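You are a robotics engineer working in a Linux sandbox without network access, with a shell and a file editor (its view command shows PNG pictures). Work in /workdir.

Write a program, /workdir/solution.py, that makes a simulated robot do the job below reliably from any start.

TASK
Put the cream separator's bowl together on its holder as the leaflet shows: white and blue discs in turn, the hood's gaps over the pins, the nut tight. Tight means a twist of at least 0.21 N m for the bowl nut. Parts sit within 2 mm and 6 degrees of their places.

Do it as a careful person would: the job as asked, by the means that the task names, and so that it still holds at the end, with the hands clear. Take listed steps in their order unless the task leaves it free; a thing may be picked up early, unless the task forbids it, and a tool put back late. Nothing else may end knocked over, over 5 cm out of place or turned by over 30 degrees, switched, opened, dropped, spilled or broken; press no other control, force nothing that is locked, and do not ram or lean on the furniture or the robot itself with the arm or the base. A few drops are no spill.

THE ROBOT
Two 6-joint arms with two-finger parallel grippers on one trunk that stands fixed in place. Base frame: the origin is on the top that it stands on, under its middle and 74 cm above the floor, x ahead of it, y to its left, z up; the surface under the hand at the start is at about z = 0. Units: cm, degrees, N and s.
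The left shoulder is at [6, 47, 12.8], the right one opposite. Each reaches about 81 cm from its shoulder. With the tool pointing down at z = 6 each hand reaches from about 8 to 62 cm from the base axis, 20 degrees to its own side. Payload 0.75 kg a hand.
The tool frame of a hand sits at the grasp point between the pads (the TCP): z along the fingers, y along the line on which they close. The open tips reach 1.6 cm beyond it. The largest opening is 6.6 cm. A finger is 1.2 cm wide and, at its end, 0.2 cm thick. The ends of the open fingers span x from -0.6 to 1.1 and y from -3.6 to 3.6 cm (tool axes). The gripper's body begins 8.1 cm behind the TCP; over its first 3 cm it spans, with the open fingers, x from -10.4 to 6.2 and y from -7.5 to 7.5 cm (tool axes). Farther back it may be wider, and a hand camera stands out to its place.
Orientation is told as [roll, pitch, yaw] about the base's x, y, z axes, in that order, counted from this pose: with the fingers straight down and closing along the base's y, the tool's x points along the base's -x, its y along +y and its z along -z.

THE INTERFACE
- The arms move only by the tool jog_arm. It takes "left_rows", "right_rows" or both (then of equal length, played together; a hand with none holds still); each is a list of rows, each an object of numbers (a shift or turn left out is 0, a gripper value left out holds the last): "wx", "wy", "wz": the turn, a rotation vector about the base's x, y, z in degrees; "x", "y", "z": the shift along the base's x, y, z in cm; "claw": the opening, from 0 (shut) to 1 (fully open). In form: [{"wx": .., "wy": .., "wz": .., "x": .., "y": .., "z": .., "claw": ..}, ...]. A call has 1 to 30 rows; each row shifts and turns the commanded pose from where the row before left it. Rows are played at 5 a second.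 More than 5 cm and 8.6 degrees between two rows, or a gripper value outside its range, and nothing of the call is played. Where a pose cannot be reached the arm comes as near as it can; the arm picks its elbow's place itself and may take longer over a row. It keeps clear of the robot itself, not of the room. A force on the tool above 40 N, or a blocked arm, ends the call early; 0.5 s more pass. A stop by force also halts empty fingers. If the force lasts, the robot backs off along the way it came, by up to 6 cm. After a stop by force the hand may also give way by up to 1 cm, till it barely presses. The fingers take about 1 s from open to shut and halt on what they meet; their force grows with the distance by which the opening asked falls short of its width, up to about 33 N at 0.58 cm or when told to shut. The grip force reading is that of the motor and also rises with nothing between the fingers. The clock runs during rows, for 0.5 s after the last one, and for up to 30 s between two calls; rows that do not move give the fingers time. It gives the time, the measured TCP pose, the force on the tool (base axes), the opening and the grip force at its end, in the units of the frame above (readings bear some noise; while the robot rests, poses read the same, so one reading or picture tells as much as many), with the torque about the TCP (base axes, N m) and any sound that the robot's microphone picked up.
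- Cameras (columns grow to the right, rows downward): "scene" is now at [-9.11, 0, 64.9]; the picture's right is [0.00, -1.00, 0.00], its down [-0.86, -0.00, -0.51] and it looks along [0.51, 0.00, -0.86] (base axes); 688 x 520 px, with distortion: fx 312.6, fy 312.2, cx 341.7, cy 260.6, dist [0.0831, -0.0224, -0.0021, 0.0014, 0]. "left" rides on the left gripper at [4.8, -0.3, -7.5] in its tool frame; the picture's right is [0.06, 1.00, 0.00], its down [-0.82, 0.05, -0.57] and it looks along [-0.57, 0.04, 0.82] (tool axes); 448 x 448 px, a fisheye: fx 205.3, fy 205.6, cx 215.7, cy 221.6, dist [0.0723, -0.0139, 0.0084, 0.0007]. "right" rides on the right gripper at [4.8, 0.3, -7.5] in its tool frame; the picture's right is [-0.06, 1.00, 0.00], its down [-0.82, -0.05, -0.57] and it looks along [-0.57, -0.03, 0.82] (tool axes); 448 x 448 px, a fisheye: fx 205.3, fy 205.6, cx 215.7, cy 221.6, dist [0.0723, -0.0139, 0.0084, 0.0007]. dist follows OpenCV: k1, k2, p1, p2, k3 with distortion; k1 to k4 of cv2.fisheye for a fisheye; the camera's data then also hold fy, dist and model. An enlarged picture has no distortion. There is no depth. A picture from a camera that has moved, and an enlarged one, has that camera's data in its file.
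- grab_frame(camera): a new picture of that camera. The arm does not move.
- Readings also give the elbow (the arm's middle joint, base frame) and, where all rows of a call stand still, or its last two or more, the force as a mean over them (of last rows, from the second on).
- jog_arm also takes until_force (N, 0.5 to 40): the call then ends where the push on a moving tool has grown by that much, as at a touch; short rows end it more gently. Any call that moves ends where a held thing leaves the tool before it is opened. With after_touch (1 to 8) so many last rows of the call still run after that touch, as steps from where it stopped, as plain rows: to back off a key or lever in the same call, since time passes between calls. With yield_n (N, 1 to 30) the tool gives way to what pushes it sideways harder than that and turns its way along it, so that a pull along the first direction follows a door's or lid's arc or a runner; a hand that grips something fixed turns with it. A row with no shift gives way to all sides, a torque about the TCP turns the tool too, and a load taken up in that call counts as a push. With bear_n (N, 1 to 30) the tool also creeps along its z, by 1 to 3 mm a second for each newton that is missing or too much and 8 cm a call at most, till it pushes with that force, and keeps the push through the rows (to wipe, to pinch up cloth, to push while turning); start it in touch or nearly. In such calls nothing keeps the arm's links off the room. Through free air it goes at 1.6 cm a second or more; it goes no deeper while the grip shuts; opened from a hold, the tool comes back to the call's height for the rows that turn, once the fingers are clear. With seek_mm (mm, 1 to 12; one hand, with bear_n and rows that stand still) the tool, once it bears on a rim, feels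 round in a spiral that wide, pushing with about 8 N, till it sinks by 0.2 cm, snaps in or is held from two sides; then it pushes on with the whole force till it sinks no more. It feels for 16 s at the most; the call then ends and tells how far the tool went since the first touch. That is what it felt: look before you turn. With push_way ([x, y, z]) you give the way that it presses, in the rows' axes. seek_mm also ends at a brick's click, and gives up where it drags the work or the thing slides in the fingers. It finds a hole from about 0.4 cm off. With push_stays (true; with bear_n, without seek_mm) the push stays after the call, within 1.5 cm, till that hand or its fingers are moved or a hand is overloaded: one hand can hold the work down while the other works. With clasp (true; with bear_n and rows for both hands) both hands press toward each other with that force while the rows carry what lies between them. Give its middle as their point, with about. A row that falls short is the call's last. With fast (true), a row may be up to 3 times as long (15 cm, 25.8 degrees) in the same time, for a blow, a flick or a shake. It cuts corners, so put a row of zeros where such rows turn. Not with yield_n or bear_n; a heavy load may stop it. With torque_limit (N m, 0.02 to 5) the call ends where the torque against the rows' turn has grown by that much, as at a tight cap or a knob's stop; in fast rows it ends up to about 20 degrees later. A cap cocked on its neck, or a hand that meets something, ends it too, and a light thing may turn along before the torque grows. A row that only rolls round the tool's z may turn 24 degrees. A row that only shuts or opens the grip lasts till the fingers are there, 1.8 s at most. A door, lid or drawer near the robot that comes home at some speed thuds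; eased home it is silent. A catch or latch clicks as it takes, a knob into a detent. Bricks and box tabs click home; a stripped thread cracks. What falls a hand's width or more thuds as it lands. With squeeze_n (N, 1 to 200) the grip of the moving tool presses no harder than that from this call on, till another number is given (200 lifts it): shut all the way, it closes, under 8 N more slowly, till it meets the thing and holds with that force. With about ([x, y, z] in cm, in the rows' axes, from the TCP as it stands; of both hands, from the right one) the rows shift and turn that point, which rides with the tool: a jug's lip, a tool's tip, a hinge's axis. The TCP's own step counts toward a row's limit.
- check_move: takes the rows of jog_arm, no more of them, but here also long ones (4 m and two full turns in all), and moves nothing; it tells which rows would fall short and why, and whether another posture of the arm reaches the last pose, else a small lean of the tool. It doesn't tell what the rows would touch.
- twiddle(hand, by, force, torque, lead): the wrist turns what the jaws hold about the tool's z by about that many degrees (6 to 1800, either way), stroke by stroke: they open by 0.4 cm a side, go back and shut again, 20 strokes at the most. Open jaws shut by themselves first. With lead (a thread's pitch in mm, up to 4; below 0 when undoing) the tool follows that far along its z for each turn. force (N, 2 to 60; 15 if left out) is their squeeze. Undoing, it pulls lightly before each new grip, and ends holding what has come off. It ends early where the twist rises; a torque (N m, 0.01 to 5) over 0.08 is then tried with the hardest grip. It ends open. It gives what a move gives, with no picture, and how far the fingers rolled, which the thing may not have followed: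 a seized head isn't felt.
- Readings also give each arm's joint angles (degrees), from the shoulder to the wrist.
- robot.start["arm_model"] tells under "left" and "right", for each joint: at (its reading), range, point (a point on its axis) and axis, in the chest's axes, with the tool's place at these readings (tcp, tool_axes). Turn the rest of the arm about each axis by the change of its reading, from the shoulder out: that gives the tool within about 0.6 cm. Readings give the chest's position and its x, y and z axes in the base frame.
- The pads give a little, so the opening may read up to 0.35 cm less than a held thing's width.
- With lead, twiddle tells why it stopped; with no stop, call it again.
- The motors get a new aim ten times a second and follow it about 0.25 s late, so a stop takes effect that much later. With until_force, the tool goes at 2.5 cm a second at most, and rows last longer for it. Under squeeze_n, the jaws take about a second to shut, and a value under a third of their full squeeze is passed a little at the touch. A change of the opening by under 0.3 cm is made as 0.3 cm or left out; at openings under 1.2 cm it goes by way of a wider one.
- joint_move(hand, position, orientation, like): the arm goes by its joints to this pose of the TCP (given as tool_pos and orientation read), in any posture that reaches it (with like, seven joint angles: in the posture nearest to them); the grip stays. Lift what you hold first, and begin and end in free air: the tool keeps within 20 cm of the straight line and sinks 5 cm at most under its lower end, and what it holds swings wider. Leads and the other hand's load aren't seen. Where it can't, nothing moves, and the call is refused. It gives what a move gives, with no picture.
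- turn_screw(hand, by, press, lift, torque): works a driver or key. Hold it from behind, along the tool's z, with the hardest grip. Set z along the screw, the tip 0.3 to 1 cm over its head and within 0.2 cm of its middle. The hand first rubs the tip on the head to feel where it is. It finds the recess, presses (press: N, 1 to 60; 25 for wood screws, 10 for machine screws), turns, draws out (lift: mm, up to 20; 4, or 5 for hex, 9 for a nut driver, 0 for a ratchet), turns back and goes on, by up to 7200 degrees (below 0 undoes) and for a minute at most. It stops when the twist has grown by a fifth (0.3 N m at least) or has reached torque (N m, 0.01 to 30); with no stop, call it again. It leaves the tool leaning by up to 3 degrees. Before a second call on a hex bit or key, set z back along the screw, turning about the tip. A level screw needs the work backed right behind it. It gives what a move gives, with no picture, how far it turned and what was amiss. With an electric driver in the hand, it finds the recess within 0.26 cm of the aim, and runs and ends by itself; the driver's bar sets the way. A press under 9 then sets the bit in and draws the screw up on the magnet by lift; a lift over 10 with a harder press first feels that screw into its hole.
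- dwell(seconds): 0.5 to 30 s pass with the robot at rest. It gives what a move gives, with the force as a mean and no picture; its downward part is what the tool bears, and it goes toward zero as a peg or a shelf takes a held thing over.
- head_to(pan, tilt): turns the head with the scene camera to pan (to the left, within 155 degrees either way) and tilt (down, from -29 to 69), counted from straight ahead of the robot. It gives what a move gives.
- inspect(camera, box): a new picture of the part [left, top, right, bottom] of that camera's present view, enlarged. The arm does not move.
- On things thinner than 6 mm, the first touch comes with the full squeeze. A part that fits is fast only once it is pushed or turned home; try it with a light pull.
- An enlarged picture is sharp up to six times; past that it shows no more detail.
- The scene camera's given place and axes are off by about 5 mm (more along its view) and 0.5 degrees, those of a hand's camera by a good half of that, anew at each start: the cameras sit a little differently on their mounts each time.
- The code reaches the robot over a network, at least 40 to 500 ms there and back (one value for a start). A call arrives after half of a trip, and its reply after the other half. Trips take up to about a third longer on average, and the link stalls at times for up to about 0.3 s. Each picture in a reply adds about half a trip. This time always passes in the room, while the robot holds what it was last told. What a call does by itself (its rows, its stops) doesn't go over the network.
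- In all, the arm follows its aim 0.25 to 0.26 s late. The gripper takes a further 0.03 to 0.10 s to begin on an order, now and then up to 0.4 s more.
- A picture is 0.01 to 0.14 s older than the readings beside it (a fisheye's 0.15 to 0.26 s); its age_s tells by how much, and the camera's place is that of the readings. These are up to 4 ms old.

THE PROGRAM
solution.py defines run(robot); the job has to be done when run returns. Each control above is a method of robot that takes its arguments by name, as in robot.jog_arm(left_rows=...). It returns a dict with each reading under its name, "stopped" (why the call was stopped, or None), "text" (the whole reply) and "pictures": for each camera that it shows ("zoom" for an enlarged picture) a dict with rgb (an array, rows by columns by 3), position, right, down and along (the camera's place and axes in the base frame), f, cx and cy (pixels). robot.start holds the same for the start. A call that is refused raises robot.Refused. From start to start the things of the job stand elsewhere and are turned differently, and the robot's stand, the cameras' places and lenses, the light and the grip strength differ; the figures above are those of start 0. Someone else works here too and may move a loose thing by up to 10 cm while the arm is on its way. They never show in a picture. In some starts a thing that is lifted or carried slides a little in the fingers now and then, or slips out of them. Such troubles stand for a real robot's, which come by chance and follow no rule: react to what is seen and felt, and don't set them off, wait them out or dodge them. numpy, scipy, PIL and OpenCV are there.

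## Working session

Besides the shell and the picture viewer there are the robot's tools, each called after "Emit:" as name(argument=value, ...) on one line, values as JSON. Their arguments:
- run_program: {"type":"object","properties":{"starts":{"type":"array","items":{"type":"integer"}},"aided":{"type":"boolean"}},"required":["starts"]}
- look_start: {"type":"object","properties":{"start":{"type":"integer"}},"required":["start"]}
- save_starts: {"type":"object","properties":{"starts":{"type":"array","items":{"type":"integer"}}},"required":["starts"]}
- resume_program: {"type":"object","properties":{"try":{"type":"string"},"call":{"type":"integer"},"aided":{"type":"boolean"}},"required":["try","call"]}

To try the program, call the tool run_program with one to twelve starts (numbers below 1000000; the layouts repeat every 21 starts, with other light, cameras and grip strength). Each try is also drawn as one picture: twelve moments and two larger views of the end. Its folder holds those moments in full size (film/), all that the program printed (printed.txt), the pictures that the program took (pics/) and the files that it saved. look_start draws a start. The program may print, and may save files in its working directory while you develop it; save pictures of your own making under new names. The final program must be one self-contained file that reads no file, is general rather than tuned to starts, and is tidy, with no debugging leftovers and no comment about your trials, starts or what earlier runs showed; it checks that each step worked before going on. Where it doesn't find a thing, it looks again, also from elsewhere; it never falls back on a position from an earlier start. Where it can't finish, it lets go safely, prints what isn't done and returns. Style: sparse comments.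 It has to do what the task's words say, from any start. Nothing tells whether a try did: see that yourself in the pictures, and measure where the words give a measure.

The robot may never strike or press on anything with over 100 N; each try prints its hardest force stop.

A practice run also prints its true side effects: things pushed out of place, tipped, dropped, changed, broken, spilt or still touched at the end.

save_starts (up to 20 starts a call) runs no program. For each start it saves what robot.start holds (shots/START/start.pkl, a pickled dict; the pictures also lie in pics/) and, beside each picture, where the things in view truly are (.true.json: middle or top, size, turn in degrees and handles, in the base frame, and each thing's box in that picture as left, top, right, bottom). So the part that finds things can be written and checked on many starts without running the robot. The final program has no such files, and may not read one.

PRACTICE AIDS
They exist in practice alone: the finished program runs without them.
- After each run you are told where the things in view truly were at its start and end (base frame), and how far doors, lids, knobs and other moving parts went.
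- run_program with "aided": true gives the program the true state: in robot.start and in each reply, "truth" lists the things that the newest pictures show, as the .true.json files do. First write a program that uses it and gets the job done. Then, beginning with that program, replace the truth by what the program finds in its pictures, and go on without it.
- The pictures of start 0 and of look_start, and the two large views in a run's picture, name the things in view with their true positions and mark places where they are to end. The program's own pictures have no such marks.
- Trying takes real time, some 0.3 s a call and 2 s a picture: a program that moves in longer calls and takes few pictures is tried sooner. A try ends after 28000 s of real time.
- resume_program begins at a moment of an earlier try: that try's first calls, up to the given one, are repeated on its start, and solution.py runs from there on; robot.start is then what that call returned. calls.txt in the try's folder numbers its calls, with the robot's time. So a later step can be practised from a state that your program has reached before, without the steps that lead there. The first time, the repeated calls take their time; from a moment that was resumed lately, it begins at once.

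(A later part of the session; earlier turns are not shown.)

```bash
cd /workdir && wc -l src/*.py devlog.py && cat src/a_geom.py src/b_parts.py
```

```text
  216 src/a_geom.py
  100 src/b_parts.py
  357 src/c_view.py
  269 src/d_arm.py
  197 src/e_room.py
  499 src/f_job.py
   94 devlog.py
 1732 total
"""Puts the cream separator's bowl together on its holder, guided by the cameras."""
import itertools

import cv2
import numpy as np
from scipy.spatial import ConvexHull
from scipy.spatial.transform import Rotation

inv, norm, rad, deg = np.linalg.inv, np.linalg.norm, np.radians, np.degrees
UP = np.array([0.0, 0.0, 1.0])


# ---------------------------------------------------------------- geometry

def rot(vector):
    return cv2.Rodrigues(np.array(vector, float))[0]


def rotvec(R):
    return Rotation.from_matrix(R).as_rotvec()


def frame(R=np.eye(3), p=(0, 0, 0)):
    T = np.eye(4)
    T[:3, :3], T[:3, 3] = R, p
    return T


def upright(p, yaw=0.0):
    return frame(rot(UP * yaw), p)


def apply(T, X):
    return X @ T[:3, :3].T + T[:3, 3]


def unit(v):
    return v / np.maximum(norm(v, axis=-1, keepdims=True), 1e-12)


def nudged(T, step):
    """T turned about its own origin by step[:3] and shifted by step[3:]."""
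    return frame(rot(step[:3]) @ T[:3, :3], T[:3, 3] + step[3:])


def gap(A, B):
    """The step that takes B to A."""
    return np.r_[rotvec(A[:3, :3] @ B[:3, :3].T), A[:3, 3] - B[:3, 3]]


def swing(a, b):
    """The shortest turn from direction a to direction b."""
    axis = np.cross(a, b)
    return rot(unit(axis) * np.arctan2(norm(axis), a @ b))


def yaw_of(T):
    level = swing(T[:3, 2], UP) @ T[:3, 0]
    return np.arctan2(level[1], level[0])


def tilt_of(T):
    return deg(np.arccos(np.clip(T[2, 2], -1, 1)))


def wrap(angle, period=2 * np.pi):
    return (angle + period / 2) % period - period / 2


def spread(tilt, yaw, level, height):
    """Standard deviations of a pose, from degrees and centimetres."""
    return np.array([rad(tilt), rad(tilt), rad(yaw), level, level, height])


# ------------------------------------------------------------------ shapes

class Lathe:
    """A solid of revolution, given by (radius, height) pairs from the bottom up."""

    def __init__(self, profile, at=(0, 0, 0)):
        self.at = np.array(at, float)
        bands = [(*a, *b) for a, b in zip(profile, profile[1:]) if b[1] > a[1]]
        self.r0, self.z0, self.r1, self.z1 = np.array(bands, float).T
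        self.middle = self.at + UP * (self.z0[0] + self.z1[-1]) / 2
        self.reach = np.hypot(max(r for r, _ in profile), (self.z1[-1] - self.z0[0]) / 2)

    def blocks(self, X, eye, grow):
        X, d = (X - self.at)[:, None], (eye - X)[:, None]
        dz = np.where(abs(d[..., 2]) < 1e-6, 1e-6, d[..., 2])
        ta, tb = (self.z0 - X[..., 2]) / dz, (self.z1 - X[..., 2]) / dz
        lo, hi = np.maximum(np.minimum(ta, tb), 1e-4), np.minimum(np.maximum(ta, tb), 1)
        slope = (self.r1 - self.r0) / (self.z1 - self.z0)
        r, dr = self.r0 + grow + slope * (X[..., 2] - self.z0), slope * dz
        a = (d[..., :2] ** 2).sum(-1) - dr ** 2
        b = (X[..., :2] * d[..., :2]).sum(-1) - r * dr
        c = (X[..., :2] ** 2).sum(-1) - r ** 2
        nearest = np.clip(-b / np.where(a > 1e-9, a, 1e-9), lo, hi)
        inside = np.min([(a * t + 2 * b) * t + c for t in (lo, hi, nearest)], axis=0) < 0
        return (inside & (hi > lo)).any(1)


class Hull:
    """The convex solid around some points."""

    def __init__(self, points):
        points = np.array(points, float)
        self.planes = np.unique(ConvexHull(points).equations.round(6), axis=0)
        self.middle = (points.min(0) + points.max(0)) / 2
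        self.reach = norm(points - self.middle, axis=1).max()

    def blocks(self, X, eye, grow):
        height = X @ self.planes[:, :3].T + self.planes[:, 3] - grow
        rate = (eye - X) @ self.planes[:, :3].T
        t = -height / np.where(abs(rate) < 1e-9, 1e-9, rate)
        enter = np.where(rate <= -1e-9, t, 0).max(1)
        leave = np.where(rate > -1e-9, t, 1).min(1)
        return np.maximum(enter, 0) < np.minimum(leave, 1)


def blocked(solids, X, eye, grow):
    out = np.zeros(len(X), bool)
    way = unit(X - eye)
    for solid in solids:
        to = solid.middle - eye
        near = np.flatnonzero((to @ to - (way @ to) ** 2 < (solid.reach + 0.5) ** 2) & ~out)
        if len(near):
            out[near] = solid.blocks(X[near], eye, grow)
    return out


def rectangle(x, y, z):
    return [(x, y, z), (-x, y, z), (-x, -y, z), (x, -y, z)]


def rings(profile, count=12):
    a = np.arange(count) * 2 * np.pi / count
    return np.vstack([np.c_[r * np.cos(a), r * np.sin(a), np.full(count, z)] for r, z in profile])


def loop(corners):
    return list(zip(corners, corners[1:] + corners[:1]))


class Shape:
    """Solids, and the circles, flanks and lines on them that show as edges.

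    A circle is (radius, height, wall, x, y); wall is the height of a thin band
    below it, negative where the band faces inward.
    """

    def __init__(self, solids, circles=(), flanks=(), lines=()):
        self.solids = list(solids)
        self.circles = [np.r_[c, 0, 0, 0][:5] for c in circles]
        self.flanks = list(flanks)
        self.lines = [np.array(line, float) for line in lines]

    def edges(self, eye, f, pitch=3.0):
        """Points on the edges that show from eye, some pixels apart, and their directions."""
        lines = list(self.lines)
        for (r0, z0), (r1, z1) in self.flanks:
            c = (r0 + (r1 - r0) / (z1 - z0) * (eye[2] - z0)) / max(norm(eye[:2]), 1e-6)
            if abs(c) < 0.97:
                for a in np.arctan2(eye[1], eye[0]) + np.array([1, -1]) * np.arccos(c):
                    u = np.array([np.cos(a), np.sin(a), 0])
                    lines.append(np.array([u * r0 + UP * z0, u * r1 + UP * z1]))
        X, D, E = [], [], []
        for k, (r, z, wall, x, y) in enumerate(self.circles):
            n = int(np.clip(2 * np.pi * r * f / norm(eye - (x, y, z)) / pitch, 8, 90))
            a = np.arange(n) * 2 * np.pi / n
            out = np.c_[np.cos(a), np.sin(a), np.zeros(n)]
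            top = r * out + (x, y, z)
            band = wall * f * (out * (eye - top)).sum(1) / ((eye - top) ** 2).sum(1)
            wide = band > 2.5
            top[(band > 0) & ~wide, 2] -= abs(wall) / 2
            X += [top, top[wide] - UP * abs(wall)]
            D.append(np.cross(UP, np.r_[out, out[wide]]))
            E.append(np.full(n + wide.sum(), k))
        for k, (a, b) in enumerate(lines, len(self.circles)):
            angle = np.arccos(min(unit(a - eye) @ unit(b - eye), 1))
            n = int(np.clip(angle * f / pitch, 1, 50))
            X.append(a + (np.arange(n)[:, None] + 0.75) / (n + 0.5) * (b - a))
            D.append(np.tile(unit(b - a), (n, 1)))
            E.append(np.full(n, k))
        X, D, E = np.vstack(X), np.vstack(D), np.concatenate(E)
        seen = ~blocked(self.solids, X, eye, -0.02)
        return X[seen], D[seen], E[seen]


class Torus(Shape):
    """A ring of round section that lies on the level 0."""

    def __init__(self, radius, cord):
        super().__init__([])
        self.radius, self.cord = radius, cord

    def edges(self, eye, f, pitch=3.0):
        n = int(np.clip(2 * np.pi * self.radius * f / norm(eye) / pitch, 8, 90))
        core = rings([(self.radius, self.cord)], n)
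        D = np.cross(UP, core) / self.radius
        side = self.cord * unit(np.cross(D, core - eye))
        return np.r_[core + side, core - side], np.r_[D, D], np.repeat([0, 1], n)


class Body:
    """A shape at a pose that is known to within sigma; a held one's pose is in the tool's frame."""

    def __init__(self, shape, T, sigma=np.zeros(6), kind=None, held=False):
        self.shape, self.T, self.sigma, self.kind, self.held = shape, T, sigma, kind, held
        self.support, self.seen = 0.0, 0

    def copy(self):
        return Body(self.shape, self.T.copy(), self.sigma, self.kind, self.held)

    @property
    def p(self):
        return self.T[:3, 3]


# The parts, each with its origin in the middle of its foot (cm).

def turned(profile, circles, flanks, solids=(), lines=()):
    sides = [(profile[k], profile[k + 1]) for k in flanks]
    return Shape([Lathe(profile), *solids], circles, sides, lines)


def both_ends(points):
    return [np.array(points, float) * (s, s, 1) for s in (1, -1)]


PIN = [(r, y, z) for r in (3.7, 4.11) for y, z in
       ((0.3, 1.2), (0.3, 2.64), (0.06, 3), (-0.06, 3), (-0.3, 2.64), (-0.3, 1.2))]
PIN_EDGES = ((0, 1), (1, 2), (3, 4), (4, 5), (6, 7), (7, 8), (9, 10), (10, 11), (1, 7), (2, 8), (3, 9), (4, 10), (6, 11))
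PIN_LINES = [line for a, b in PIN_EDGES for line in both_ends([PIN[a], PIN[b]])]
GAP_LINES = [line for y in (0.45, -0.45) for line in both_ends([(3.55, y, 0.5), (3.98, y, 0.5)])]
HEXAGON = [(1.732 * np.cos(a), 1.732 * np.sin(a)) for a in rad(np.arange(30, 390, 60))]

BASE = turned([(3.8, 1.2), (3.8, 1.8), (3.06, 1.8), (2.96, 2.1), (0.7, 2.1), (0.7, 10), (0.39, 10.6)],
              [(3.8, 1.8, 0.6), (3, 2.1, 0.3), (0.7, 2.1), (0.39, 10.6)], [4, 5],
              [Hull(p) for p in both_ends(PIN)], PIN_LINES)
RING = Torus(3.3, 0.2)
CONE = turned([(2.75, 0), (2.75, 0.07), (1.35, 1.7), (1.05, 1.7), (1.05, 5.2), (0.92, 5.7)],
              [(2.75, 0.07, 0.07), (1.35, 1.7), (0.75, 5.7)], [1, 3])
DISC = turned([(3, 0), (3, 0.25), (1.45, 2)], [(3, 0.25, 0.25), (1.1, 2)], [1])
TOP_DISC = turned([(3, 0), (3, 0.25), (1.4, 2), (1.4, 3.4)], [(3, 0.25, 0.25), (1.4, 3.4), (1.1, 3.4)], [1, 2])
HOOD = turned([(4.02, 0), (4.02, 0.5), (3.56, 0.5), (3.56, 3.77), (1.83, 5.77), (1.83, 7.2)],
              [(4.02, 0.5), (3.56, 0.5), (3.56, 3.77), (1.83, 5.77), (1.82, 7.2), (0.75, 7.2)], [2, 3, 4],
              lines=GAP_LINES)
NUT = Shape([Hull([(x, y, z) for x, y in HEXAGON for z in (0, 1.3)])], [(0.72, 1.3)],
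            lines=[line for z in (0, 1.3) for line in loop([(x, y, z) for x, y in HEXAGON])])
HOLDER = Shape([Hull(rectangle(5.12, 3.52, 0) + rectangle(5.12, 3.52, 1.03)),
                Hull(rectangle(2.43, 1.82, 1) + rectangle(2.43, 1.82, 2.5))],
               [(0.36, 1.22, 0, x, y) for x, y, _ in rectangle(4.12, 2.52, 0)],
               lines=loop(rectangle(5.12, 3.52, 1.03)) + loop(rectangle(2.43, 1.82, 2.5))
               + loop(rectangle(1.52, 0.92, 2.5)))
MACHINE = turned([(8.7, 0), (8.7, 1.2), (6.3, 2.7), (5.2, 12), (7.15, 12), (7.15, 18.7), (3, 18.7), (3, 25),
                  (9.45, 25), (11.55, 33.3)], [(8.7, 1.2, 1.2), (7.15, 18.7), (9.45, 25), (11.55, 33.3), (10.85, 33.3)], [8])
SPOUTS = np.array([[(7, 0, 14), (13.8, 0, 11.5)], [(5.44, 4.41, 17.5), (10.72, 8.68, 15)]])
LEAFLET = Shape([], lines=loop([(21, 0, 0.5), (-21, 0, 0.5), (-21, 14.1, 26.5), (21, 14.1, 26.5)]))


def pegs(side):
    """Where the pegs stand on the board left (1) or right (-1) of the holder."""
    return np.array([(x, y, 2) for x in (-9.2, 0, 9.2) for y in (-4.6, 4.6) if (x, y) != (-side * 9.2, 4.6)])


def board(side):
    """A drying board with all its discs."""
    solids = [Hull(rectangle(13.79, 8.98, 0) + rectangle(13.79, 8.98, 0.97))]
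    solids += [Lathe([(3, 0), (3, 0.25), (1.4, 2), (1.4, 3.4)], p) for p in pegs(side)]
    return Shape(solids, [(3, 2.25, 0.25, x, y) for x, y, _ in pegs(side)], lines=loop(rectangle(13.79, 8.98, 0.97)))


def fingers(opening):
    """The two fingers in the tool's frame."""
    wedge = [(1.0, -0.1, 1.65), (-0.3, -0.1, 1.65), (1.0, 0.3, 1.65), (-2.7, 0.5, -5.3),
             (1.9, 0.5, -3.6), (2.05, 2.9, -3.6), (-2.7, 3, -5.3)]
    knuckle = [(x, y, z) for x in (-2.5, 2.5) for y in (0.55, 3.5) for z in (-3.6, -8)]
    tip = [[(0.75, 0, 1.6), (-0.22, 0, 1.6)], [(-0.22, 0, 1.6), (-2.32, 0.57, -4.07)],
           [(0.75, 0.2, 1.6), (1.49, 1.75, -2.07)]]

    def pair(points):
        return [(np.array(points) + (0, opening / 2, 0)) * (1, s, 1) for s in (1, -1)]
    return (Shape([Hull(p) for p in pair(wedge) + pair(knuckle)]),
            Shape([], lines=[line for ends in tip for line in pair(ends)]))


class Kind:
    """What a thing looks like: its edges, its colour and where that shows, its bulk and its symmetry."""

    def __init__(self, name, shape, colour, skin, bulk, period=0):
        self.name, self.shape, self.colour, self.period = name, shape, colour, rad(period)
        self.skin, self.bulk, self.profile = rings(skin), rings(bulk), bulk
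        self.middle = self.skin.mean(0)
        self.radius, self.height = np.max(bulk, axis=0)


HOLDER_KIND = Kind("holder", HOLDER, "red", [(3, 1.03), (1.7, 2.5)], [(5.1, 0), (2.4, 2.5)], 180)
MACHINE_KIND = Kind("separator", MACHINE, "red", [(7.5, 2), (6, 6)], [(8.7, 0)])
KINDS = {kind.name: kind for kind in (
    Kind("base", BASE, "steel", [(3.4, 1.8), (2, 2.1), (0.7, 4)], [(1.1, 0), (3.9, 1.2), (4.1, 3), (0.7, 3.1), (0.7, 7), (0.4, 10.6)], 180),
    Kind("ring", RING, "black", [(3.3, 0.25)], [(3.5, 0), (3.5, 0.4)]),
    Kind("cone", CONE, "brass", [(2, 0.95), (1.05, 3)], [(2.75, 0), (1.3, 1.7), (1, 5.7)]),
    Kind("white disc", DISC, "white", [(2.2, 1.15)], [(3, 0), (1.45, 2)]),
    Kind("blue disc", DISC, "blue", [(2.2, 1.15)], [(3, 0), (1.45, 2)]),
    Kind("top disc", TOP_DISC, "red", [(2.2, 1.15), (1.4, 2.7)], [(3, 0), (1.4, 2), (1.4, 3.4)]),
    Kind("hood", HOOD, "steel", [(3.56, 2), (2.7, 4.8), (1.3, 7.2)], [(4, 0), (3.56, 3.8), (1.83, 5.8), (1.83, 7.2)], 180),
    Kind("nut", NUT, "brass", [(1.15, 1.3)], [(1.7, 0), (1.7, 1.3)], 60))}


def hand_balls(opening):
    """Balls that fill the hand, as centres in the tool's frame and radii."""
    finger = [(0.25, 0.1, 1.2, 0.5), (0.2, 0.4, 0, 0.9), (0, 0.8, -1.5, 1.4), (-0.2, 1.3, -3.4, 2.1), (0, 1.5, -6, 2.5)]
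    return np.array([(x, s * (opening / 2 + y), z, r) for x, y, z, r in finger for s in (1, -1)]
                    + [(x, y, -9.7, 2.2) for x in (-1.5, 1.5) for y in (-5.5, -2, 2, 5.5)]
                    + [(4.8, 0, -8.8, 2.3), (4.5, 0, -12.5, 2.5), (-5, 0, -10.6, 2.8), (-8, 0, -10.6, 2.6),
                       (0, 0, -14, 4), (0, 0, -20, 4.5)])
```

```bash
cd /workdir && cat src/c_view.py
```

```text
# ------------------------------------------------------------------ seeing

def ramp(values, zero, one):
    return np.clip((values - zero) / (one - zero), 0, 1)


class View:
    """A picture with its lens and its camera's pose."""

    def __init__(self, picture):
        self.rgb, self.model, self.dist = picture["rgb"], picture.get("model"), picture.get("dist")
        self.f = np.array([picture["f"], picture.get("fy", picture["f"])])
        self.c = np.array([picture["cx"], picture["cy"]])
        u, _, v = np.linalg.svd(np.array([picture[k] for k in ("right", "down", "along")]).T)
        self.T = frame(u @ v, picture["position"])
        self.hand = np.eye(4)
        self.soft = cv2.GaussianBlur(self.rgb.astype(np.float32), (0, 0), 0.6)
        self.tone = np.sqrt(self.soft + 8)
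        self.slopes, self.tints = {}, {}

    def project(self, X):
        P = (X - self.T[:3, 3]) @ self.T[:3, :3]
        if self.model == "fisheye":
            r = np.maximum(np.hypot(P[..., 0], P[..., 1]), 1e-9)
            t, k = np.arctan2(r, P[..., 2]), self.dist
            q = np.minimum(t * t, 3)
            t = t * (1 + q * (k[0] + q * (k[1] + q * (k[2] + q * k[3]))))
            return P[..., :2] * (t / r)[..., None] * self.f + self.c
        x, y = (P[..., k] / np.maximum(P[..., 2], 1e-3) for k in (0, 1))
        if self.model == "radial":
            k1, k2, p1, p2, k3 = self.dist
            q = np.minimum(x * x + y * y, 2.5)
            g = 1 + q * (k1 + q * (k2 + q * k3))
            x, y = (x * g + 2 * p1 * x * y + p2 * (q + 2 * x * x),
                    y * g + 2 * p2 * x * y + p1 * (q + 2 * y * y))
        return np.stack([x, y], -1) * self.f + self.c

    def ground(self, uv, z):
        """Where the ray through a pixel meets the level z."""
        d = (np.asarray(uv, float) - self.c) / self.f
        for _ in range(12):
            t = norm(d) + 1e-9
            way = self.T[:3, :3] @ (np.r_[d * np.sin(t) / t, np.cos(t)] if self.model == "fisheye" else np.r_[d, 1])
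            d = d + 0.7 * (uv - self.project(self.T[:3, 3] + way)) / self.f
        return self.T[:3, 3] + way * (z - self.T[2, 3]) / way[2]

    def shows(self, uv, margin=4):
        h, w = self.rgb.shape[:2]
        ok = (uv > margin).all(-1) & (uv[..., 0] < w - margin) & (uv[..., 1] < h - margin)
        if self.model == "fisheye":
            ok &= norm((uv - self.c) / self.f, axis=-1) < 1.17
        return ok

    @staticmethod
    def sample(image, uv):
        flat = np.clip(uv, -9, 9999).reshape(-1, 2).astype(np.float32)
        grid = np.resize(flat, (len(flat) // 512 + 1, 512, 2))
        out = cv2.remap(image, grid, None, cv2.INTER_LINEAR, borderMode=cv2.BORDER_REPLICATE)
        return out.reshape(-1, *image.shape[2:])[:len(flat)].reshape(*uv.shape[:-1], *image.shape[2:])

    def agreement(self, uv, n, blur):
        """How far the picture has an edge across n at each of these pixels, from -1 to 1."""
        if blur not in self.slopes:
            gx, gy = (cv2.Sobel(self.tone, cv2.CV_32F, a, 1 - a) / 8 for a in (1, 0))
            field = np.dstack([(gx * gx - gy * gy).sum(2), 2 * (gx * gy).sum(2), (gx * gx + gy * gy).sum(2)])
            field = cv2.GaussianBlur(field, (0, 0), 0.7)
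            field = field[..., :2] / (field[..., 2:] + 0.08)
            self.slopes[blur] = cv2.GaussianBlur(field, (0, 0), blur) if blur else field
        g = self.sample(self.slopes[blur], uv)
        return g[..., 0] * (n[..., 0] ** 2 - n[..., 1] ** 2) + g[..., 1] * 2 * n[..., 0] * n[..., 1]

    def tint(self, colour):
        """How far each pixel has this colour, from 0 to 1."""
        if not self.tints:
            c = np.log(self.soft + 6)
            red, blue, light = c[..., 0] - c[..., 1], c[..., 2] - c[..., 1], c.mean(2)
            light = light - np.median(light[light > 3.6])
            grey = ramp(blue - red, 0.45, 0.25)
            self.tints = {"brass": ramp(blue, -0.5, -0.75), "blue": ramp(blue - red, 0.25, 0.5),
                          "red": ramp(red, 0.6, 0.85) * ramp(blue, -0.9, -0.6), "black": ramp(light, -0.4, -0.8),
                          "white": ramp(blue - red, -0.38, -0.22) * ramp(light, -0.4, 0) * grey,
                          "steel": ramp(blue - red + 0.3 * light, -0.5, 0.1) * ramp(light, -0.8, -0.3) * grey}
        return self.tints[colour]

    def scale(self, p):
        return self.f[0] / norm(p - self.T[:3, 3])

    def crossings(self, uv, n, reach):
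        """Offsets and strengths of the edges met along the normals."""
        s = np.arange(-reach - 1, reach + 1.01, 0.5)
        line = uv[:, None] + n[:, None] * s[:, None]
        side = np.c_[-n[:, 1], n[:, 0]][:, None]
        left, mid, right = (self.sample(self.tone, line + k * side) for k in (-1.2, 0, 1.2))
        tone = (left + mid + right) / 3
        g = norm(tone[:, 2:] - tone[:, :-2], axis=2)
        along = norm(left - right, axis=2)[:, 2:-2] / 2.4
        a, b, c = g[:, :-2], g[:, 1:-1], g[:, 2:]
        strength = np.where((b >= a) & (b > c) & (b > 1.5 * along), b, 0)
        return s[2:-2] + np.clip(0.25 * (a - c) / np.minimum(a - 2 * b + c, -1e-6), -0.3, 0.3), strength

    def place(self, body):
        return self.T @ self.hand @ body.T if body.held else body.T

    def unhidden(self, W, bodies, grow):
        ok = self.shows(self.project(W))
        for body in bodies:
            if ok.any():
                back = inv(self.place(body))
                ok[ok] = ~blocked(body.shape.solids, apply(back, W[ok]), apply(back, self.T[:3, 3]), grow)
        return ok

    def outline(self, body, others=(), pitch=3.0):
        """The body's edge points that show: in its own frame, their directions and edge numbers."""
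        T = self.place(body)
        X, D, E = body.shape.edges(apply(inv(T), self.T[:3, 3]), self.f[0], pitch)
        ok = self.unhidden(apply(T, X), [other for other in others if other is not body], 0.08)
        return X[ok], D[ok], E[ok]

    def normals(self, T, X, D):
        uv = self.project(apply(T, X))
        t = unit(self.project(apply(T, X + 0.01 * D)) - uv)
        return uv, np.stack([t[..., 1], -t[..., 0]], -1)


def fit(view, bodies, camera=None, cover=(), reaches=(5, 4, 3, 2, 2, 1.5)):
    """Moves the bodies, and the camera if its sigma is given, till their edges meet the picture's."""
    everything = [*bodies, *cover]
    start = [b.T.copy() for b in bodies] + [view.T.copy()]
    sigma = np.concatenate([b.sigma for b in bodies] + [np.zeros(6) if camera is None else camera])
    prior = 1 / np.maximum(sigma, 1e-6) ** 2
    normal = np.diag(prior)
    for turn, reach in enumerate(reaches):
        if turn % 2 == 0:
            marks = [view.outline(b, everything) for b in bodies]
            owner = np.concatenate([np.full(len(m[0]), k) for k, m in enumerate(marks)])
            if not len(owner):
                break
        uv, n = map(np.vstack, zip(*(view.normals(view.place(b), *m[:2]) for b, m in zip(bodies, marks))))
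        offsets, strength = view.crossings(uv, n, reach)
        merit = np.minimum(strength, 1.5) ** 0.7 * (strength > 0.12)
        for scale in (0.6 * reach, 0.4 * reach, 0.3 * reach):
            W = np.vstack([apply(view.place(b), m[0]) for b, m in zip(bodies, marks)])
            now = view.project(W)
            miss = offsets - ((now - uv) * n).sum(1)[:, None]
            weight = merit / (1 + (miss / scale) ** 2) ** 2
            pick = np.arange(len(W)), weight.argmax(1)
            miss, weight = miss[pick], weight[pick] * 2
            g = np.stack([((view.project(W + e) - now) * n).sum(1) for e in np.eye(3) * 1e-3], 1) * 1e3
            J = np.zeros((len(W), len(prior)))
            for k, b in enumerate(bodies):
                i = owner == k
                axes = (view.T @ view.hand)[:3, :3] if b.held else np.eye(3)
                J[i, 6 * k:6 * k + 6] = np.c_[np.cross(W[i] - view.place(b)[:3, 3], g[i]) @ axes, g[i] @ axes]
                if not b.held:
                    J[i, -6:] = -np.c_[np.cross(W[i] - view.T[:3, 3], g[i]), g[i]]
            drift = np.concatenate([gap(T, T0) for T, T0 in zip([b.T for b in bodies] + [view.T], start)])
            normal = J.T @ (J * weight[:, None]) + np.diag(prior)
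            step = np.linalg.solve(normal, J.T @ (weight * miss) - prior * drift).reshape(-1, 6)
            for b, s in zip([*bodies, view], step):
                b.T = nudged(b.T, s)
    doubt = np.sqrt(np.diag(inv(normal))).reshape(-1, 6)
    for k, b in enumerate(bodies):
        mine = owner == k
        b.seen, b.doubt = mine.sum(), doubt[k]
        b.support = np.mean((abs(miss[mine]) < 0.8) & (weight[mine] > 0.05)) if b.seen else 0.0
    return doubt[-1]


def grid(*axes):
    return np.stack(np.meshgrid(*axes, indexing="ij"), -1).reshape(-1, len(axes))


def span(half, step):
    return np.arange(-round(half / step), round(half / step) + 1) * step


def scan(view, W, D, pivot, steps, blur):
    """The agreement of edge points with the picture after each of these steps about the pivot."""
    n = view.normals(np.eye(4), W, D)[1]
    scores = []
    for part in np.array_split(steps, len(steps) * len(W) // 200000 + 1):
        R = Rotation.from_rotvec(part[:, :3]).as_matrix().transpose(0, 2, 1)
        P = (W - pivot) @ R + pivot + part[:, None, 3:]
        uv = view.project(P)
        if abs(steps[:, :3]).max() > 0.2:
            t = unit(view.project(P + 0.01 * D @ R) - uv)
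            n = np.stack([t[..., 1], -t[..., 0]], -1)
        scores.append(view.agreement(uv, n, blur).mean(1))
    return np.concatenate(scores)


def edge_points(view, bodies, others, most=250):
    marks = [(view.place(b), *view.outline(b, others)[:2]) for b in bodies]
    W, D = np.vstack([apply(T, X) for T, X, _ in marks]), np.vstack([D @ T[:3, :3].T for T, _, D in marks])
    keep = np.linspace(0, len(W) - 1, min(most, len(W))).astype(int)
    return W[keep], D[keep]


def shift_camera(view, bodies, others, steps, blur=1.0):
    W, D = edge_points(view, bodies, others)
    if len(W) > 10:
        step = steps[scan(view, W, D, view.T[:3, 3], steps, blur).argmax()]
        R = rot(-step[:3])
        view.T = frame(R @ view.T[:3, :3], view.T[:3, 3] - R @ step[3:])


def shift_body(view, body, others, steps, blur=1.0):
    W, D = edge_points(view, [body], others, 150)
    if len(W) > 10:
        T = view.place(body)
        T = nudged(T, steps[scan(view, W, D, T[:3, 3], steps, blur).argmax()])
        body.T = inv(view.T @ view.hand) @ T if body.held else T


def shifts(level, step, height=0.0, rise=0.4):
    return grid([0], [0], [0], span(level, step), span(level, step), span(height, rise))


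def lines_shown(view, body, others):
    """How well a body's straight edges show, on both sides of its x axis."""
    X, D, E = view.outline(body, others, 2.0)
    uv, n = view.normals(view.place(body), X, D)
    first = len(body.shape.circles)
    mine = (E >= first) & (E < first + len(body.shape.lines))
    mine[mine] = ~((norm(uv[mine, None] - uv[~mine], axis=2) < 3.5) & (abs(n[mine] @ n[~mine].T) > 0.8)).any(1)
    X, uv, n = X[mine], uv[mine], n[mine]
    contrast = norm(view.sample(view.tone, uv + 1.5 * n) - view.sample(view.tone, uv - 1.5 * n), axis=1)
    merit = view.agreement(uv, n, 0) * np.minimum(contrast, 1.5)
    sides = np.bincount(2 * (X[:, 0] > 0) + (X[:, 1] > 0), merit, 4).reshape(2, 2)
    return (1.5 * sides.min(1).sum() + 0.25 * sides.sum()) / np.sqrt(len(uv) + 10)


def gaps_shown(view, hood, others, angles):
    """For each turn of the hood, how far its flange's colour breaks off where the gaps would be."""
    W = apply(view.place(hood), rings([(3.88, 0.5)], 360))
    seen = view.unhidden(W + 0.05 * view.place(hood)[:3, 2], [hood, *others], 0.06)
    if seen.sum() < 50:
        return 0.0
    around, tone = rad(np.flatnonzero(seen)), view.sample(view.tone, view.project(W[seen]))
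    usual = np.median(tone[abs(wrap(around[:, None] - around)).argsort(1)[:, :50]], axis=1)
    odd = ramp(norm(tone - usual, axis=1), 1.5, 3) - 0.4
    off = deg(abs(wrap(around - angles[:, None], np.pi)))
    return 0.3 * np.select([off < 6.8, off < 11], [1, -1.5]) @ odd


def turn_body(view, body, others, angles):
    """Turns a body about its own axis by the angle at which it shows best."""
    turned = [Body(body.shape, body.T @ upright((0, 0, 0), angle), held=body.held) for angle in angles]
    others = [other for other in others if other is not body]
    scores = np.array([lines_shown(view, b, others) for b in turned])
    if body.shape is HOOD:
        scores += gaps_shown(view, body, others, angles)
    body.T = turned[np.argmax(scores - 0.01 * abs(angles))].T


def likeness(view, body, others=()):
    """How well a body's edges and colour agree with the picture; about 0 for chance and 1 at best."""
    T, kind = view.place(body), body.kind
    X, D, _ = view.outline(body, others)
    if len(X) < 12:
        return 0.0
    edges = view.agreement(*view.normals(T, X, D), 0).mean()
    if kind is None or kind.colour == "steel":
        return edges
    skin = apply(T, kind.skin)
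    skin = skin[view.unhidden(skin, (body, *others), -0.15)]
    if len(skin) < 2:
        return edges * (T[2, 2] < 0.3)
    return edges * ramp(view.sample(view.tint(kind.colour), view.project(skin)).mean(), 0.1, 0.45)


def blobs(view, kind, level, count):
    """Pixels where a patch of about the kind's size and colour lies over the bench."""
    size = kind.radius * view.scale(view.ground(np.array(view.rgb.shape[1::-1]) / 2, 0)) / 2
    small = cv2.resize(view.tint(kind.colour), None, fx=0.5, fy=0.5, interpolation=cv2.INTER_AREA)
    if kind.shape is RING:
        wide = cv2.morphologyEx(small, cv2.MORPH_OPEN, np.ones((int(size / 3) + 3,) * 2))
        peak = cv2.GaussianBlur(small - cv2.dilate(wide, np.ones((5, 5))), (0, 0), 0.8 * size)
    else:
        peak = cv2.GaussianBlur(small, (0, 0), 0.6 * size) - 0.8 * cv2.GaussianBlur(small, (0, 0), 1.5 * size)
    tops = np.argwhere((peak >= cv2.dilate(peak, np.ones((int(size) + 2,) * 2))) & (peak > 0.02))
    found = []
    for v, u in sorted(tops, key=lambda top: -peak[tuple(top)]):
        uv = np.array([u, v]) * 2 + 0.5
        p = view.ground(uv, level + kind.middle[2])
        if view.shows(uv) and -8 < p[0] < 72 and abs(p[1]) < 76 and norm(view.project(p) - uv) < 3:
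            found.append((peak[v, u], uv, p))
        if len(found) == count:
            break
    return found


def attitudes(kind, tilts):
    yaws = np.arange(0, kind.period, rad(12 if kind.shape is NUT else 5)) if kind.shape in (NUT, HOLDER) else [0]
    out = []
    for tilt in rad(tilts):
        count = max(1, round(30 * np.sin(tilt)))
        for a in np.arange(count) * 2 * np.pi / count:
            out += [rot([tilt * np.cos(a), tilt * np.sin(a), 0]) @ rot(UP * yaw) for yaw in yaws]
    return out


def rough_pose(view, kind, uv, level, turns, others):
    """The best of these attitudes for a thing that rests on the level near a pixel, and its score."""
    best, half = (-1, None), 0.5 + kind.radius * (1.1 if kind.shape is RING else 0.7)
    steps = shifts(half, max(0.2, half / 16))
    for R in turns:
        height = level - ((kind.bulk - kind.middle) @ R.T)[:, 2].min()
        middle = view.ground(uv, height)
        body = Body(kind.shape, frame(R, middle - R @ kind.middle), kind=kind)
        W, D = edge_points(view, [body], others, 70)
        if len(W) > 12:
            scores = scan(view, W, D, middle, steps, max(1, round(view.scale(middle) * max(0.13, half / 25))))
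            if scores.max() > best[0]:
                body.T = nudged(body.T, steps[scores.argmax()])
                best = scores.max(), body
    return best


def refine(view, body, others, tilt):
    """Brings a body that is roughly right onto the picture's edges."""
    steps = grid(*[span(rad(tilt), rad(2))] * 2, [0], *[span(0.3, 0.1)] * 2, [0])
    steps[:, 3:] -= np.cross(steps[:, :3], view.place(body)[:3, :3] @ body.kind.middle)
    shift_body(view, body, others, steps)
    fit(view, [body], None, others, (3, 2))
    if body.kind.period:
        turn_body(view, body, others, span(body.kind.period / 2, rad(2)))
    fit(view, [body], None, others, (3, 2, 2, 1.5))


def find(views, kind, level=0.0, tilts=(0,), count=1, known=(), covers=()):
    """The things of a kind that show best in these views, each with its likeness as its support."""
    spots = sorted(((*blob, view) for view in views for blob in blobs(view, kind, level, count + 8)),
                   key=lambda spot: -spot[0])
    chosen, turns = [], attitudes(kind, tilts)
    for _, uv, p, view in spots:
        margin = min(*uv, *(view.rgb.shape[1::-1] - uv)) / view.scale(p)
        twin = [c for c in chosen if norm(c[0] - p) < 2.5]
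        if twin and twin[0][1] < min(margin, kind.radius + 3):
            twin[0][1:] = margin, uv, view
        elif not twin and len(chosen) < 2 * count + 8 and all(norm((p - b.p)[:2]) > 2 for b in known):
            chosen.append([p, margin, uv, view])
    rough = [(*rough_pose(view, kind, uv, level, turns, covers), view) for _, _, uv, view in chosen]
    found = []
    for _, body, view in sorted(rough, key=lambda r: -r[0])[:count + 4]:
        if body is not None:
            body.sigma = spread(4 if len(tilts) > 1 else 0.3, 3, 0.5, 0.15)
            refine(view, body, covers, 6 if len(tilts) > 1 else 0)
            body.support, body.view = likeness(view, body, covers), view
            found.append(body)
    best = []
    for body in sorted(found, key=lambda b: -b.support):
        if all(norm((body.p - b.p)[:2]) > 2.5 for b in best):
            best.append(body)
    return best[:count]
```

```bash
cd /workdir && cat src/d_arm.py
```

```text
# -------------------------------------------------------------------- arms

JOINTS = [0, 1, 3, 4, 5, 6]
DOWN = np.diag([-1.0, 1.0, -1.0])
FULL_OPENING = 6.6
TIP = 1.6
ARM_LENGTH = 60.6
# How far each joint trails its command, in degrees: always, and per cm of the hand's lever.
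FRICTION = np.array([0.22, 0.1, 0.42, 0.09, 0.08, 0.2])
LOAD_FRICTION = np.array([0, 0.013, 0, 0, 0, 0])
LOAD_SAG = np.array([0, 0.025, 0.023, 0, 0, 0])


class Trouble(Exception):
    """A step did not work."""


def heading(yaw, lean=0.0):
    """The tool pointing down and leaning toward yaw by so many degrees, its camera behind."""
    return rot(UP * yaw) @ rot([0, -rad(lean), 0]) @ DOWN


def raised(T, height):
    return frame(T[:3, :3], T[:3, 3] + UP * height)


def row(step):
    values = zip(("wx", "wy", "wz", "x", "y", "z"), np.r_[deg(step[:3]), step[3:]])
    return {key: float(value) for key, value in values if abs(value) > 1e-6} or {"z": 0.0}


def eased(length, step):
    """Shares of a way, row by row, that start and end gently."""
    t = np.linspace(0, 1, int(np.ceil(1.5 * length / step + 1.5)) + 1)[1:]
    return t * t * (3 - 2 * t)


class Arm:
    """An arm that is moved by true poses; it learns its friction and its readings' error."""

    def __init__(self, robot, side):
        self.robot, self.side = robot, side
        start, model = robot.start, robot.start["arm_model"][side]
        chest = frame(np.array(start["chest axes"]).T, start["chest position"])
        self.axes = unit(np.array(model["axis"])[JOINTS] @ chest[:3, :3].T)
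        self.points = apply(chest, np.array(model["point"])[JOINTS])
        self.shoulder = self.points[1]
        self.zero = np.array(model["at"])[JOINTS]
        self.first = self.pose_in(start)
        self.read(start)
        self.sag, self.friction = np.zeros(6), FRICTION.copy()
        self.command = self.forward(self.q + 0.7 * self.band(self.q)[0])[0]
        self.offset = self.usual_offset = np.zeros(6)
        self.held, self.wide = None, FULL_OPENING
        self.mount = self.find_mount(View(start["pictures"][side]))

    def pose_in(self, reply):
        turn = Rotation.from_euler("xyz", reply[self.side + "_orientation"], degrees=True)
        return frame(turn.as_matrix() @ DOWN, reply[self.side + "_tool_pos"])

    def read(self, reply):
        angles = np.array(reply[self.side + "_joint angles"])[JOINTS]
        self.q = self.inverse(self.pose_in(reply), angles)
        self.opening = reply[self.side + "_opening"]
        self.reply = reply

    def find_mount(self, view):
        """The camera's pose in the tool's frame, from the fingertips' edges."""
        view.T = inv(self.first) @ view.T
        tips = Body(fingers(self.opening)[1], np.eye(4), np.zeros(6))
        shift_camera(view, [tips], [], shifts(0.6, 0.06, 0.6, 0.15), 0.7)
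        fit(view, [tips], spread(0.2, 0.2, 0.25, 0.25), reaches=(3, 2, 2, 1.5))
        return view.T

    def forward(self, q):
        T, axes, points = np.eye(4), [], []
        for axis, point, angle in zip(self.axes, self.points, rad(q - self.zero)):
            axes.append(T[:3, :3] @ axis)
            points.append(apply(T, point))
            R = rot(axis * angle)
            T = T @ frame(R, point - R @ point)
        T = T @ self.first
        return T, rad(np.c_[axes, np.cross(axes, T[:3, 3] - np.array(points))].T)

    def inverse(self, T, q):
        for _ in range(25):
            F, J = self.forward(q)
            step = np.linalg.solve(J.T @ J + 1e-9 * np.eye(6), J.T @ gap(T, F))
            q = q + step / max(1, abs(step).max() / 25)
            if abs(step).max() < 0.01:
                break
        return q

    @property
    def T(self):
        return self.forward(self.q + self.offset)[0]

    def seen_at(self, T):
        self.offset = self.inverse(T, self.q) - self.q

    def bearing(self, p):
        return np.arctan2(p[1] - self.shoulder[1], p[0] - self.shoulder[0])

    def wrist(self, T):
        """From shoulder to wrist at this pose of the tool."""
        return apply(T @ inv(self.first), self.points[4]) - self.shoulder

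    def stretch(self, T):
        return norm(self.wrist(T))

    def wrist_angles(self, T):
        """How far the wrist is bent and rolled, in degrees."""
        wrist = self.wrist(T)
        rise = np.arcsin(unit(wrist)[2]) - np.arccos(min(norm(wrist) / ARM_LENGTH, 1))
        x, y, z = (unit(wrist * (1, 1, 0)) * np.cos(rise) + UP * np.sin(rise)) @ T[:3, :3]
        return deg(np.arccos(z)), deg(abs(np.arctan2(y, -x)))

    def twist(self, T):
        return wrap(yaw_of(T[:3, :3] @ DOWN) - self.bearing(T[:3, 3]))

    def strain(self, T):
        """How awkward a pose is for the arm; in the hundreds where it is out of reach."""
        stretch, (bend, roll) = self.stretch(T), self.wrist_angles(T)
        return ((roll / 70) ** 2 + 0.25 * max(stretch - 55, 0) ** 2 + 0.02 * max(bend - 105, 30 - bend, 0) ** 2
                + 500 * (stretch > 59.7 or roll > 160 or bend > 122))

    def balls(self):
        balls = hand_balls(max(self.opening, 3))
        if self.held:
            load = apply(self.held.T, rings(self.held.kind.profile, 8))
            balls = np.r_[balls, np.c_[load, np.full(len(load), 0.2)]]
        return balls

    # Ways are lists of true poses, one for each row.

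    def line(self, A, B, step=2.0):
        d = gap(B, A)
        length = max(norm(d[3:]), deg(norm(d[:3])) * step / 6)
        return [nudged(A, d * s) for s in eased(length, step)] if length > 1e-3 else [B]

    def arc(self, A, B, step=3.5):
        """The way round the shoulder."""
        ends = []
        for T in (A, B):
            bearing, twist = self.bearing(T[:3, 3]), self.twist(T)
            lean = rotvec(rot(-UP * (bearing + twist)) @ T[:3, :3] @ DOWN)
            ends.append(np.r_[bearing, twist, lean, norm((T[:3, 3] - self.shoulder)[:2]), T[2, 3]])
        a, d = ends[0], ends[1] - ends[0]
        length = norm([d[0] * max(ends[0][5], ends[1][5]), d[5], d[6]])
        turn = deg(max(norm([d[0] + d[1], *d[2:5]]), abs(d[1])))
        way = []
        for s in eased(max(length, turn * step / 7.5), step):
            bearing, twist, *lean, radius, z = a + d * s
            p = self.shoulder[:2] + radius * np.array([np.cos(bearing), np.sin(bearing)])
            way.append(frame(rot(UP * (bearing + twist)) @ rot(lean) @ DOWN, (*p, z)))
        return way

    def band(self, q):
        """The middle and half the width of the band of commands that leave the joints at q."""
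        T, J = self.forward(q)
        lever = deg(J[5] - 12 * np.cross(J[:3].T, T[:3, 2])[:, 2])
        return self.sag + LOAD_SAG * lever, self.friction + LOAD_FRICTION * abs(lever)

    def commands_for(self, way):
        """Commands that lead the joints by their friction, the joints' last aim and their last directions."""
        q, commands = self.q, []
        middle, half = self.band(q)
        lead = np.clip((self.inverse(self.command, q) - q - middle) / half, -1, 1)
        for T in way:
            aim = self.inverse(T, q + self.offset) - self.offset
            middle, half = self.band(aim)
            lead = np.clip(lead + 15 * (aim - q) / half, -1, 1)
            q = aim
            commands.append(self.forward(q + middle + lead * half)[0])
        return commands, q, lead

    def idle(self):
        """The command that leaves the arm where it is, pressing on nothing."""
        return self.forward(self.q + self.band(self.q)[0])[0]

    def reaches(self, way):
        """Whether the robot's own limits allow this way."""
        commands = self.commands_for(way[:-4:len(way) // 26 + 1] + way[-4:])[0]
        rows = [row(gap(B, A)) for A, B in zip([self.command, *commands], commands)]
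        try:
            return "fall short" not in self.robot.check_move(**{self.side + "_rows": rows})["text"]
        except self.robot.Refused:
            return False

    def play(self, commands, opening=None, **options):
        """Goes through these commands; tells whether they all ran in full."""
        whole = True
        while commands:
            rows, command = [], self.command
            while commands and len(rows) < 30:
                step = gap(commands[0], command)
                parts = int(max(norm(step[3:]) / 4.9, deg(norm(step[:3])) / 8.5)) + 1
                rows.append(row(step / parts))
                command, commands = nudged(command, step / parts), commands[parts == 1:]
            if opening is not None:
                rows[0]["claw"], opening = opening / FULL_OPENING, None
            try:
                self.read(self.robot.jog_arm(**{self.side + "_rows": rows}, **options))
            except self.robot.Refused as refusal:
                raise Trouble(f"a move was refused: {refusal}")
            self.command = command
            if self.reply["stopped"]:
                self.command = self.pose_in(self.reply)
                return False
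            if "out of reach" in self.reply["text"]:
                self.command, whole = self.idle(), False
        return whole

    def follow(self, way, free=True, opening=None):
        commands, aim, lead = self.commands_for(way)
        if self.play(commands + commands[-1:], opening) and free:
            miss = np.clip(aim - self.q, -2, 2) * abs(lead)
            self.sag = np.clip(self.sag + np.where(abs(miss) > 0.5, 0.7, 0.45) * miss, -3, 3)
            self.friction = np.clip(self.friction + 0.12 * np.clip(miss, -0.3, 0.3) * lead, 0.03, 1)
        if self.reply["stopped"]:
            raise Trouble(f"the {self.side} arm was stopped: {self.reply['stopped']}")

    def move(self, T, step=2.0, free=True):
        self.follow(self.line(self.T, T, step), free)

    def settle(self, T, within=0.06, tries=4):
        for _ in range(tries):
            if self.distance(T) < within:
                break
            self.move(T)

    def distance(self, T):
        d = gap(T, self.T)
        return norm(np.r_[d[:3] * 6, d[3:]])

    def relax(self):
        self.play([self.idle()])

    def roll(self, angle, step=8.4, **options):
        """Rolls about the tool's z by so many degrees; tells whether it got there."""
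        angles = np.linspace(0, rad(angle), int(abs(angle) / step) + 2)[1:]
        return self.play([self.command @ upright((0, 0, 0), a) for a in angles], **options)

    def claw(self, opening, force=None):
        self.play([self.command] * 2, opening, **({"squeeze_n": force} if force else {}))

    # The hand's camera.

    def view(self, picture):
        view = View(picture)
        view.T, view.hand = self.T @ self.mount, inv(self.mount)
        return view

    def picture(self):
        return self.view(self.robot.grab_frame(camera=self.side)["pictures"][self.side])

    def enlarged(self, view, points, margin=12):
        uv = view.project(points)
        middle, half = (uv.min(0) + uv.max(0)) / 2, max(np.ptp(uv, axis=0).max() / 2 + margin, 38)
        size = view.rgb.shape[0]
        half = min(half, size / 2)
        corner = np.clip(middle - half, 0, size - 2 * half)
        box = [int(v) for v in (*corner, *(corner + 2 * half))]
        return self.view(self.robot.inspect(camera=self.side, box=box)["pictures"]["zoom"])

    def cover(self):
        return Body(fingers(self.opening)[0], np.eye(4), np.zeros(6), held=True)
```

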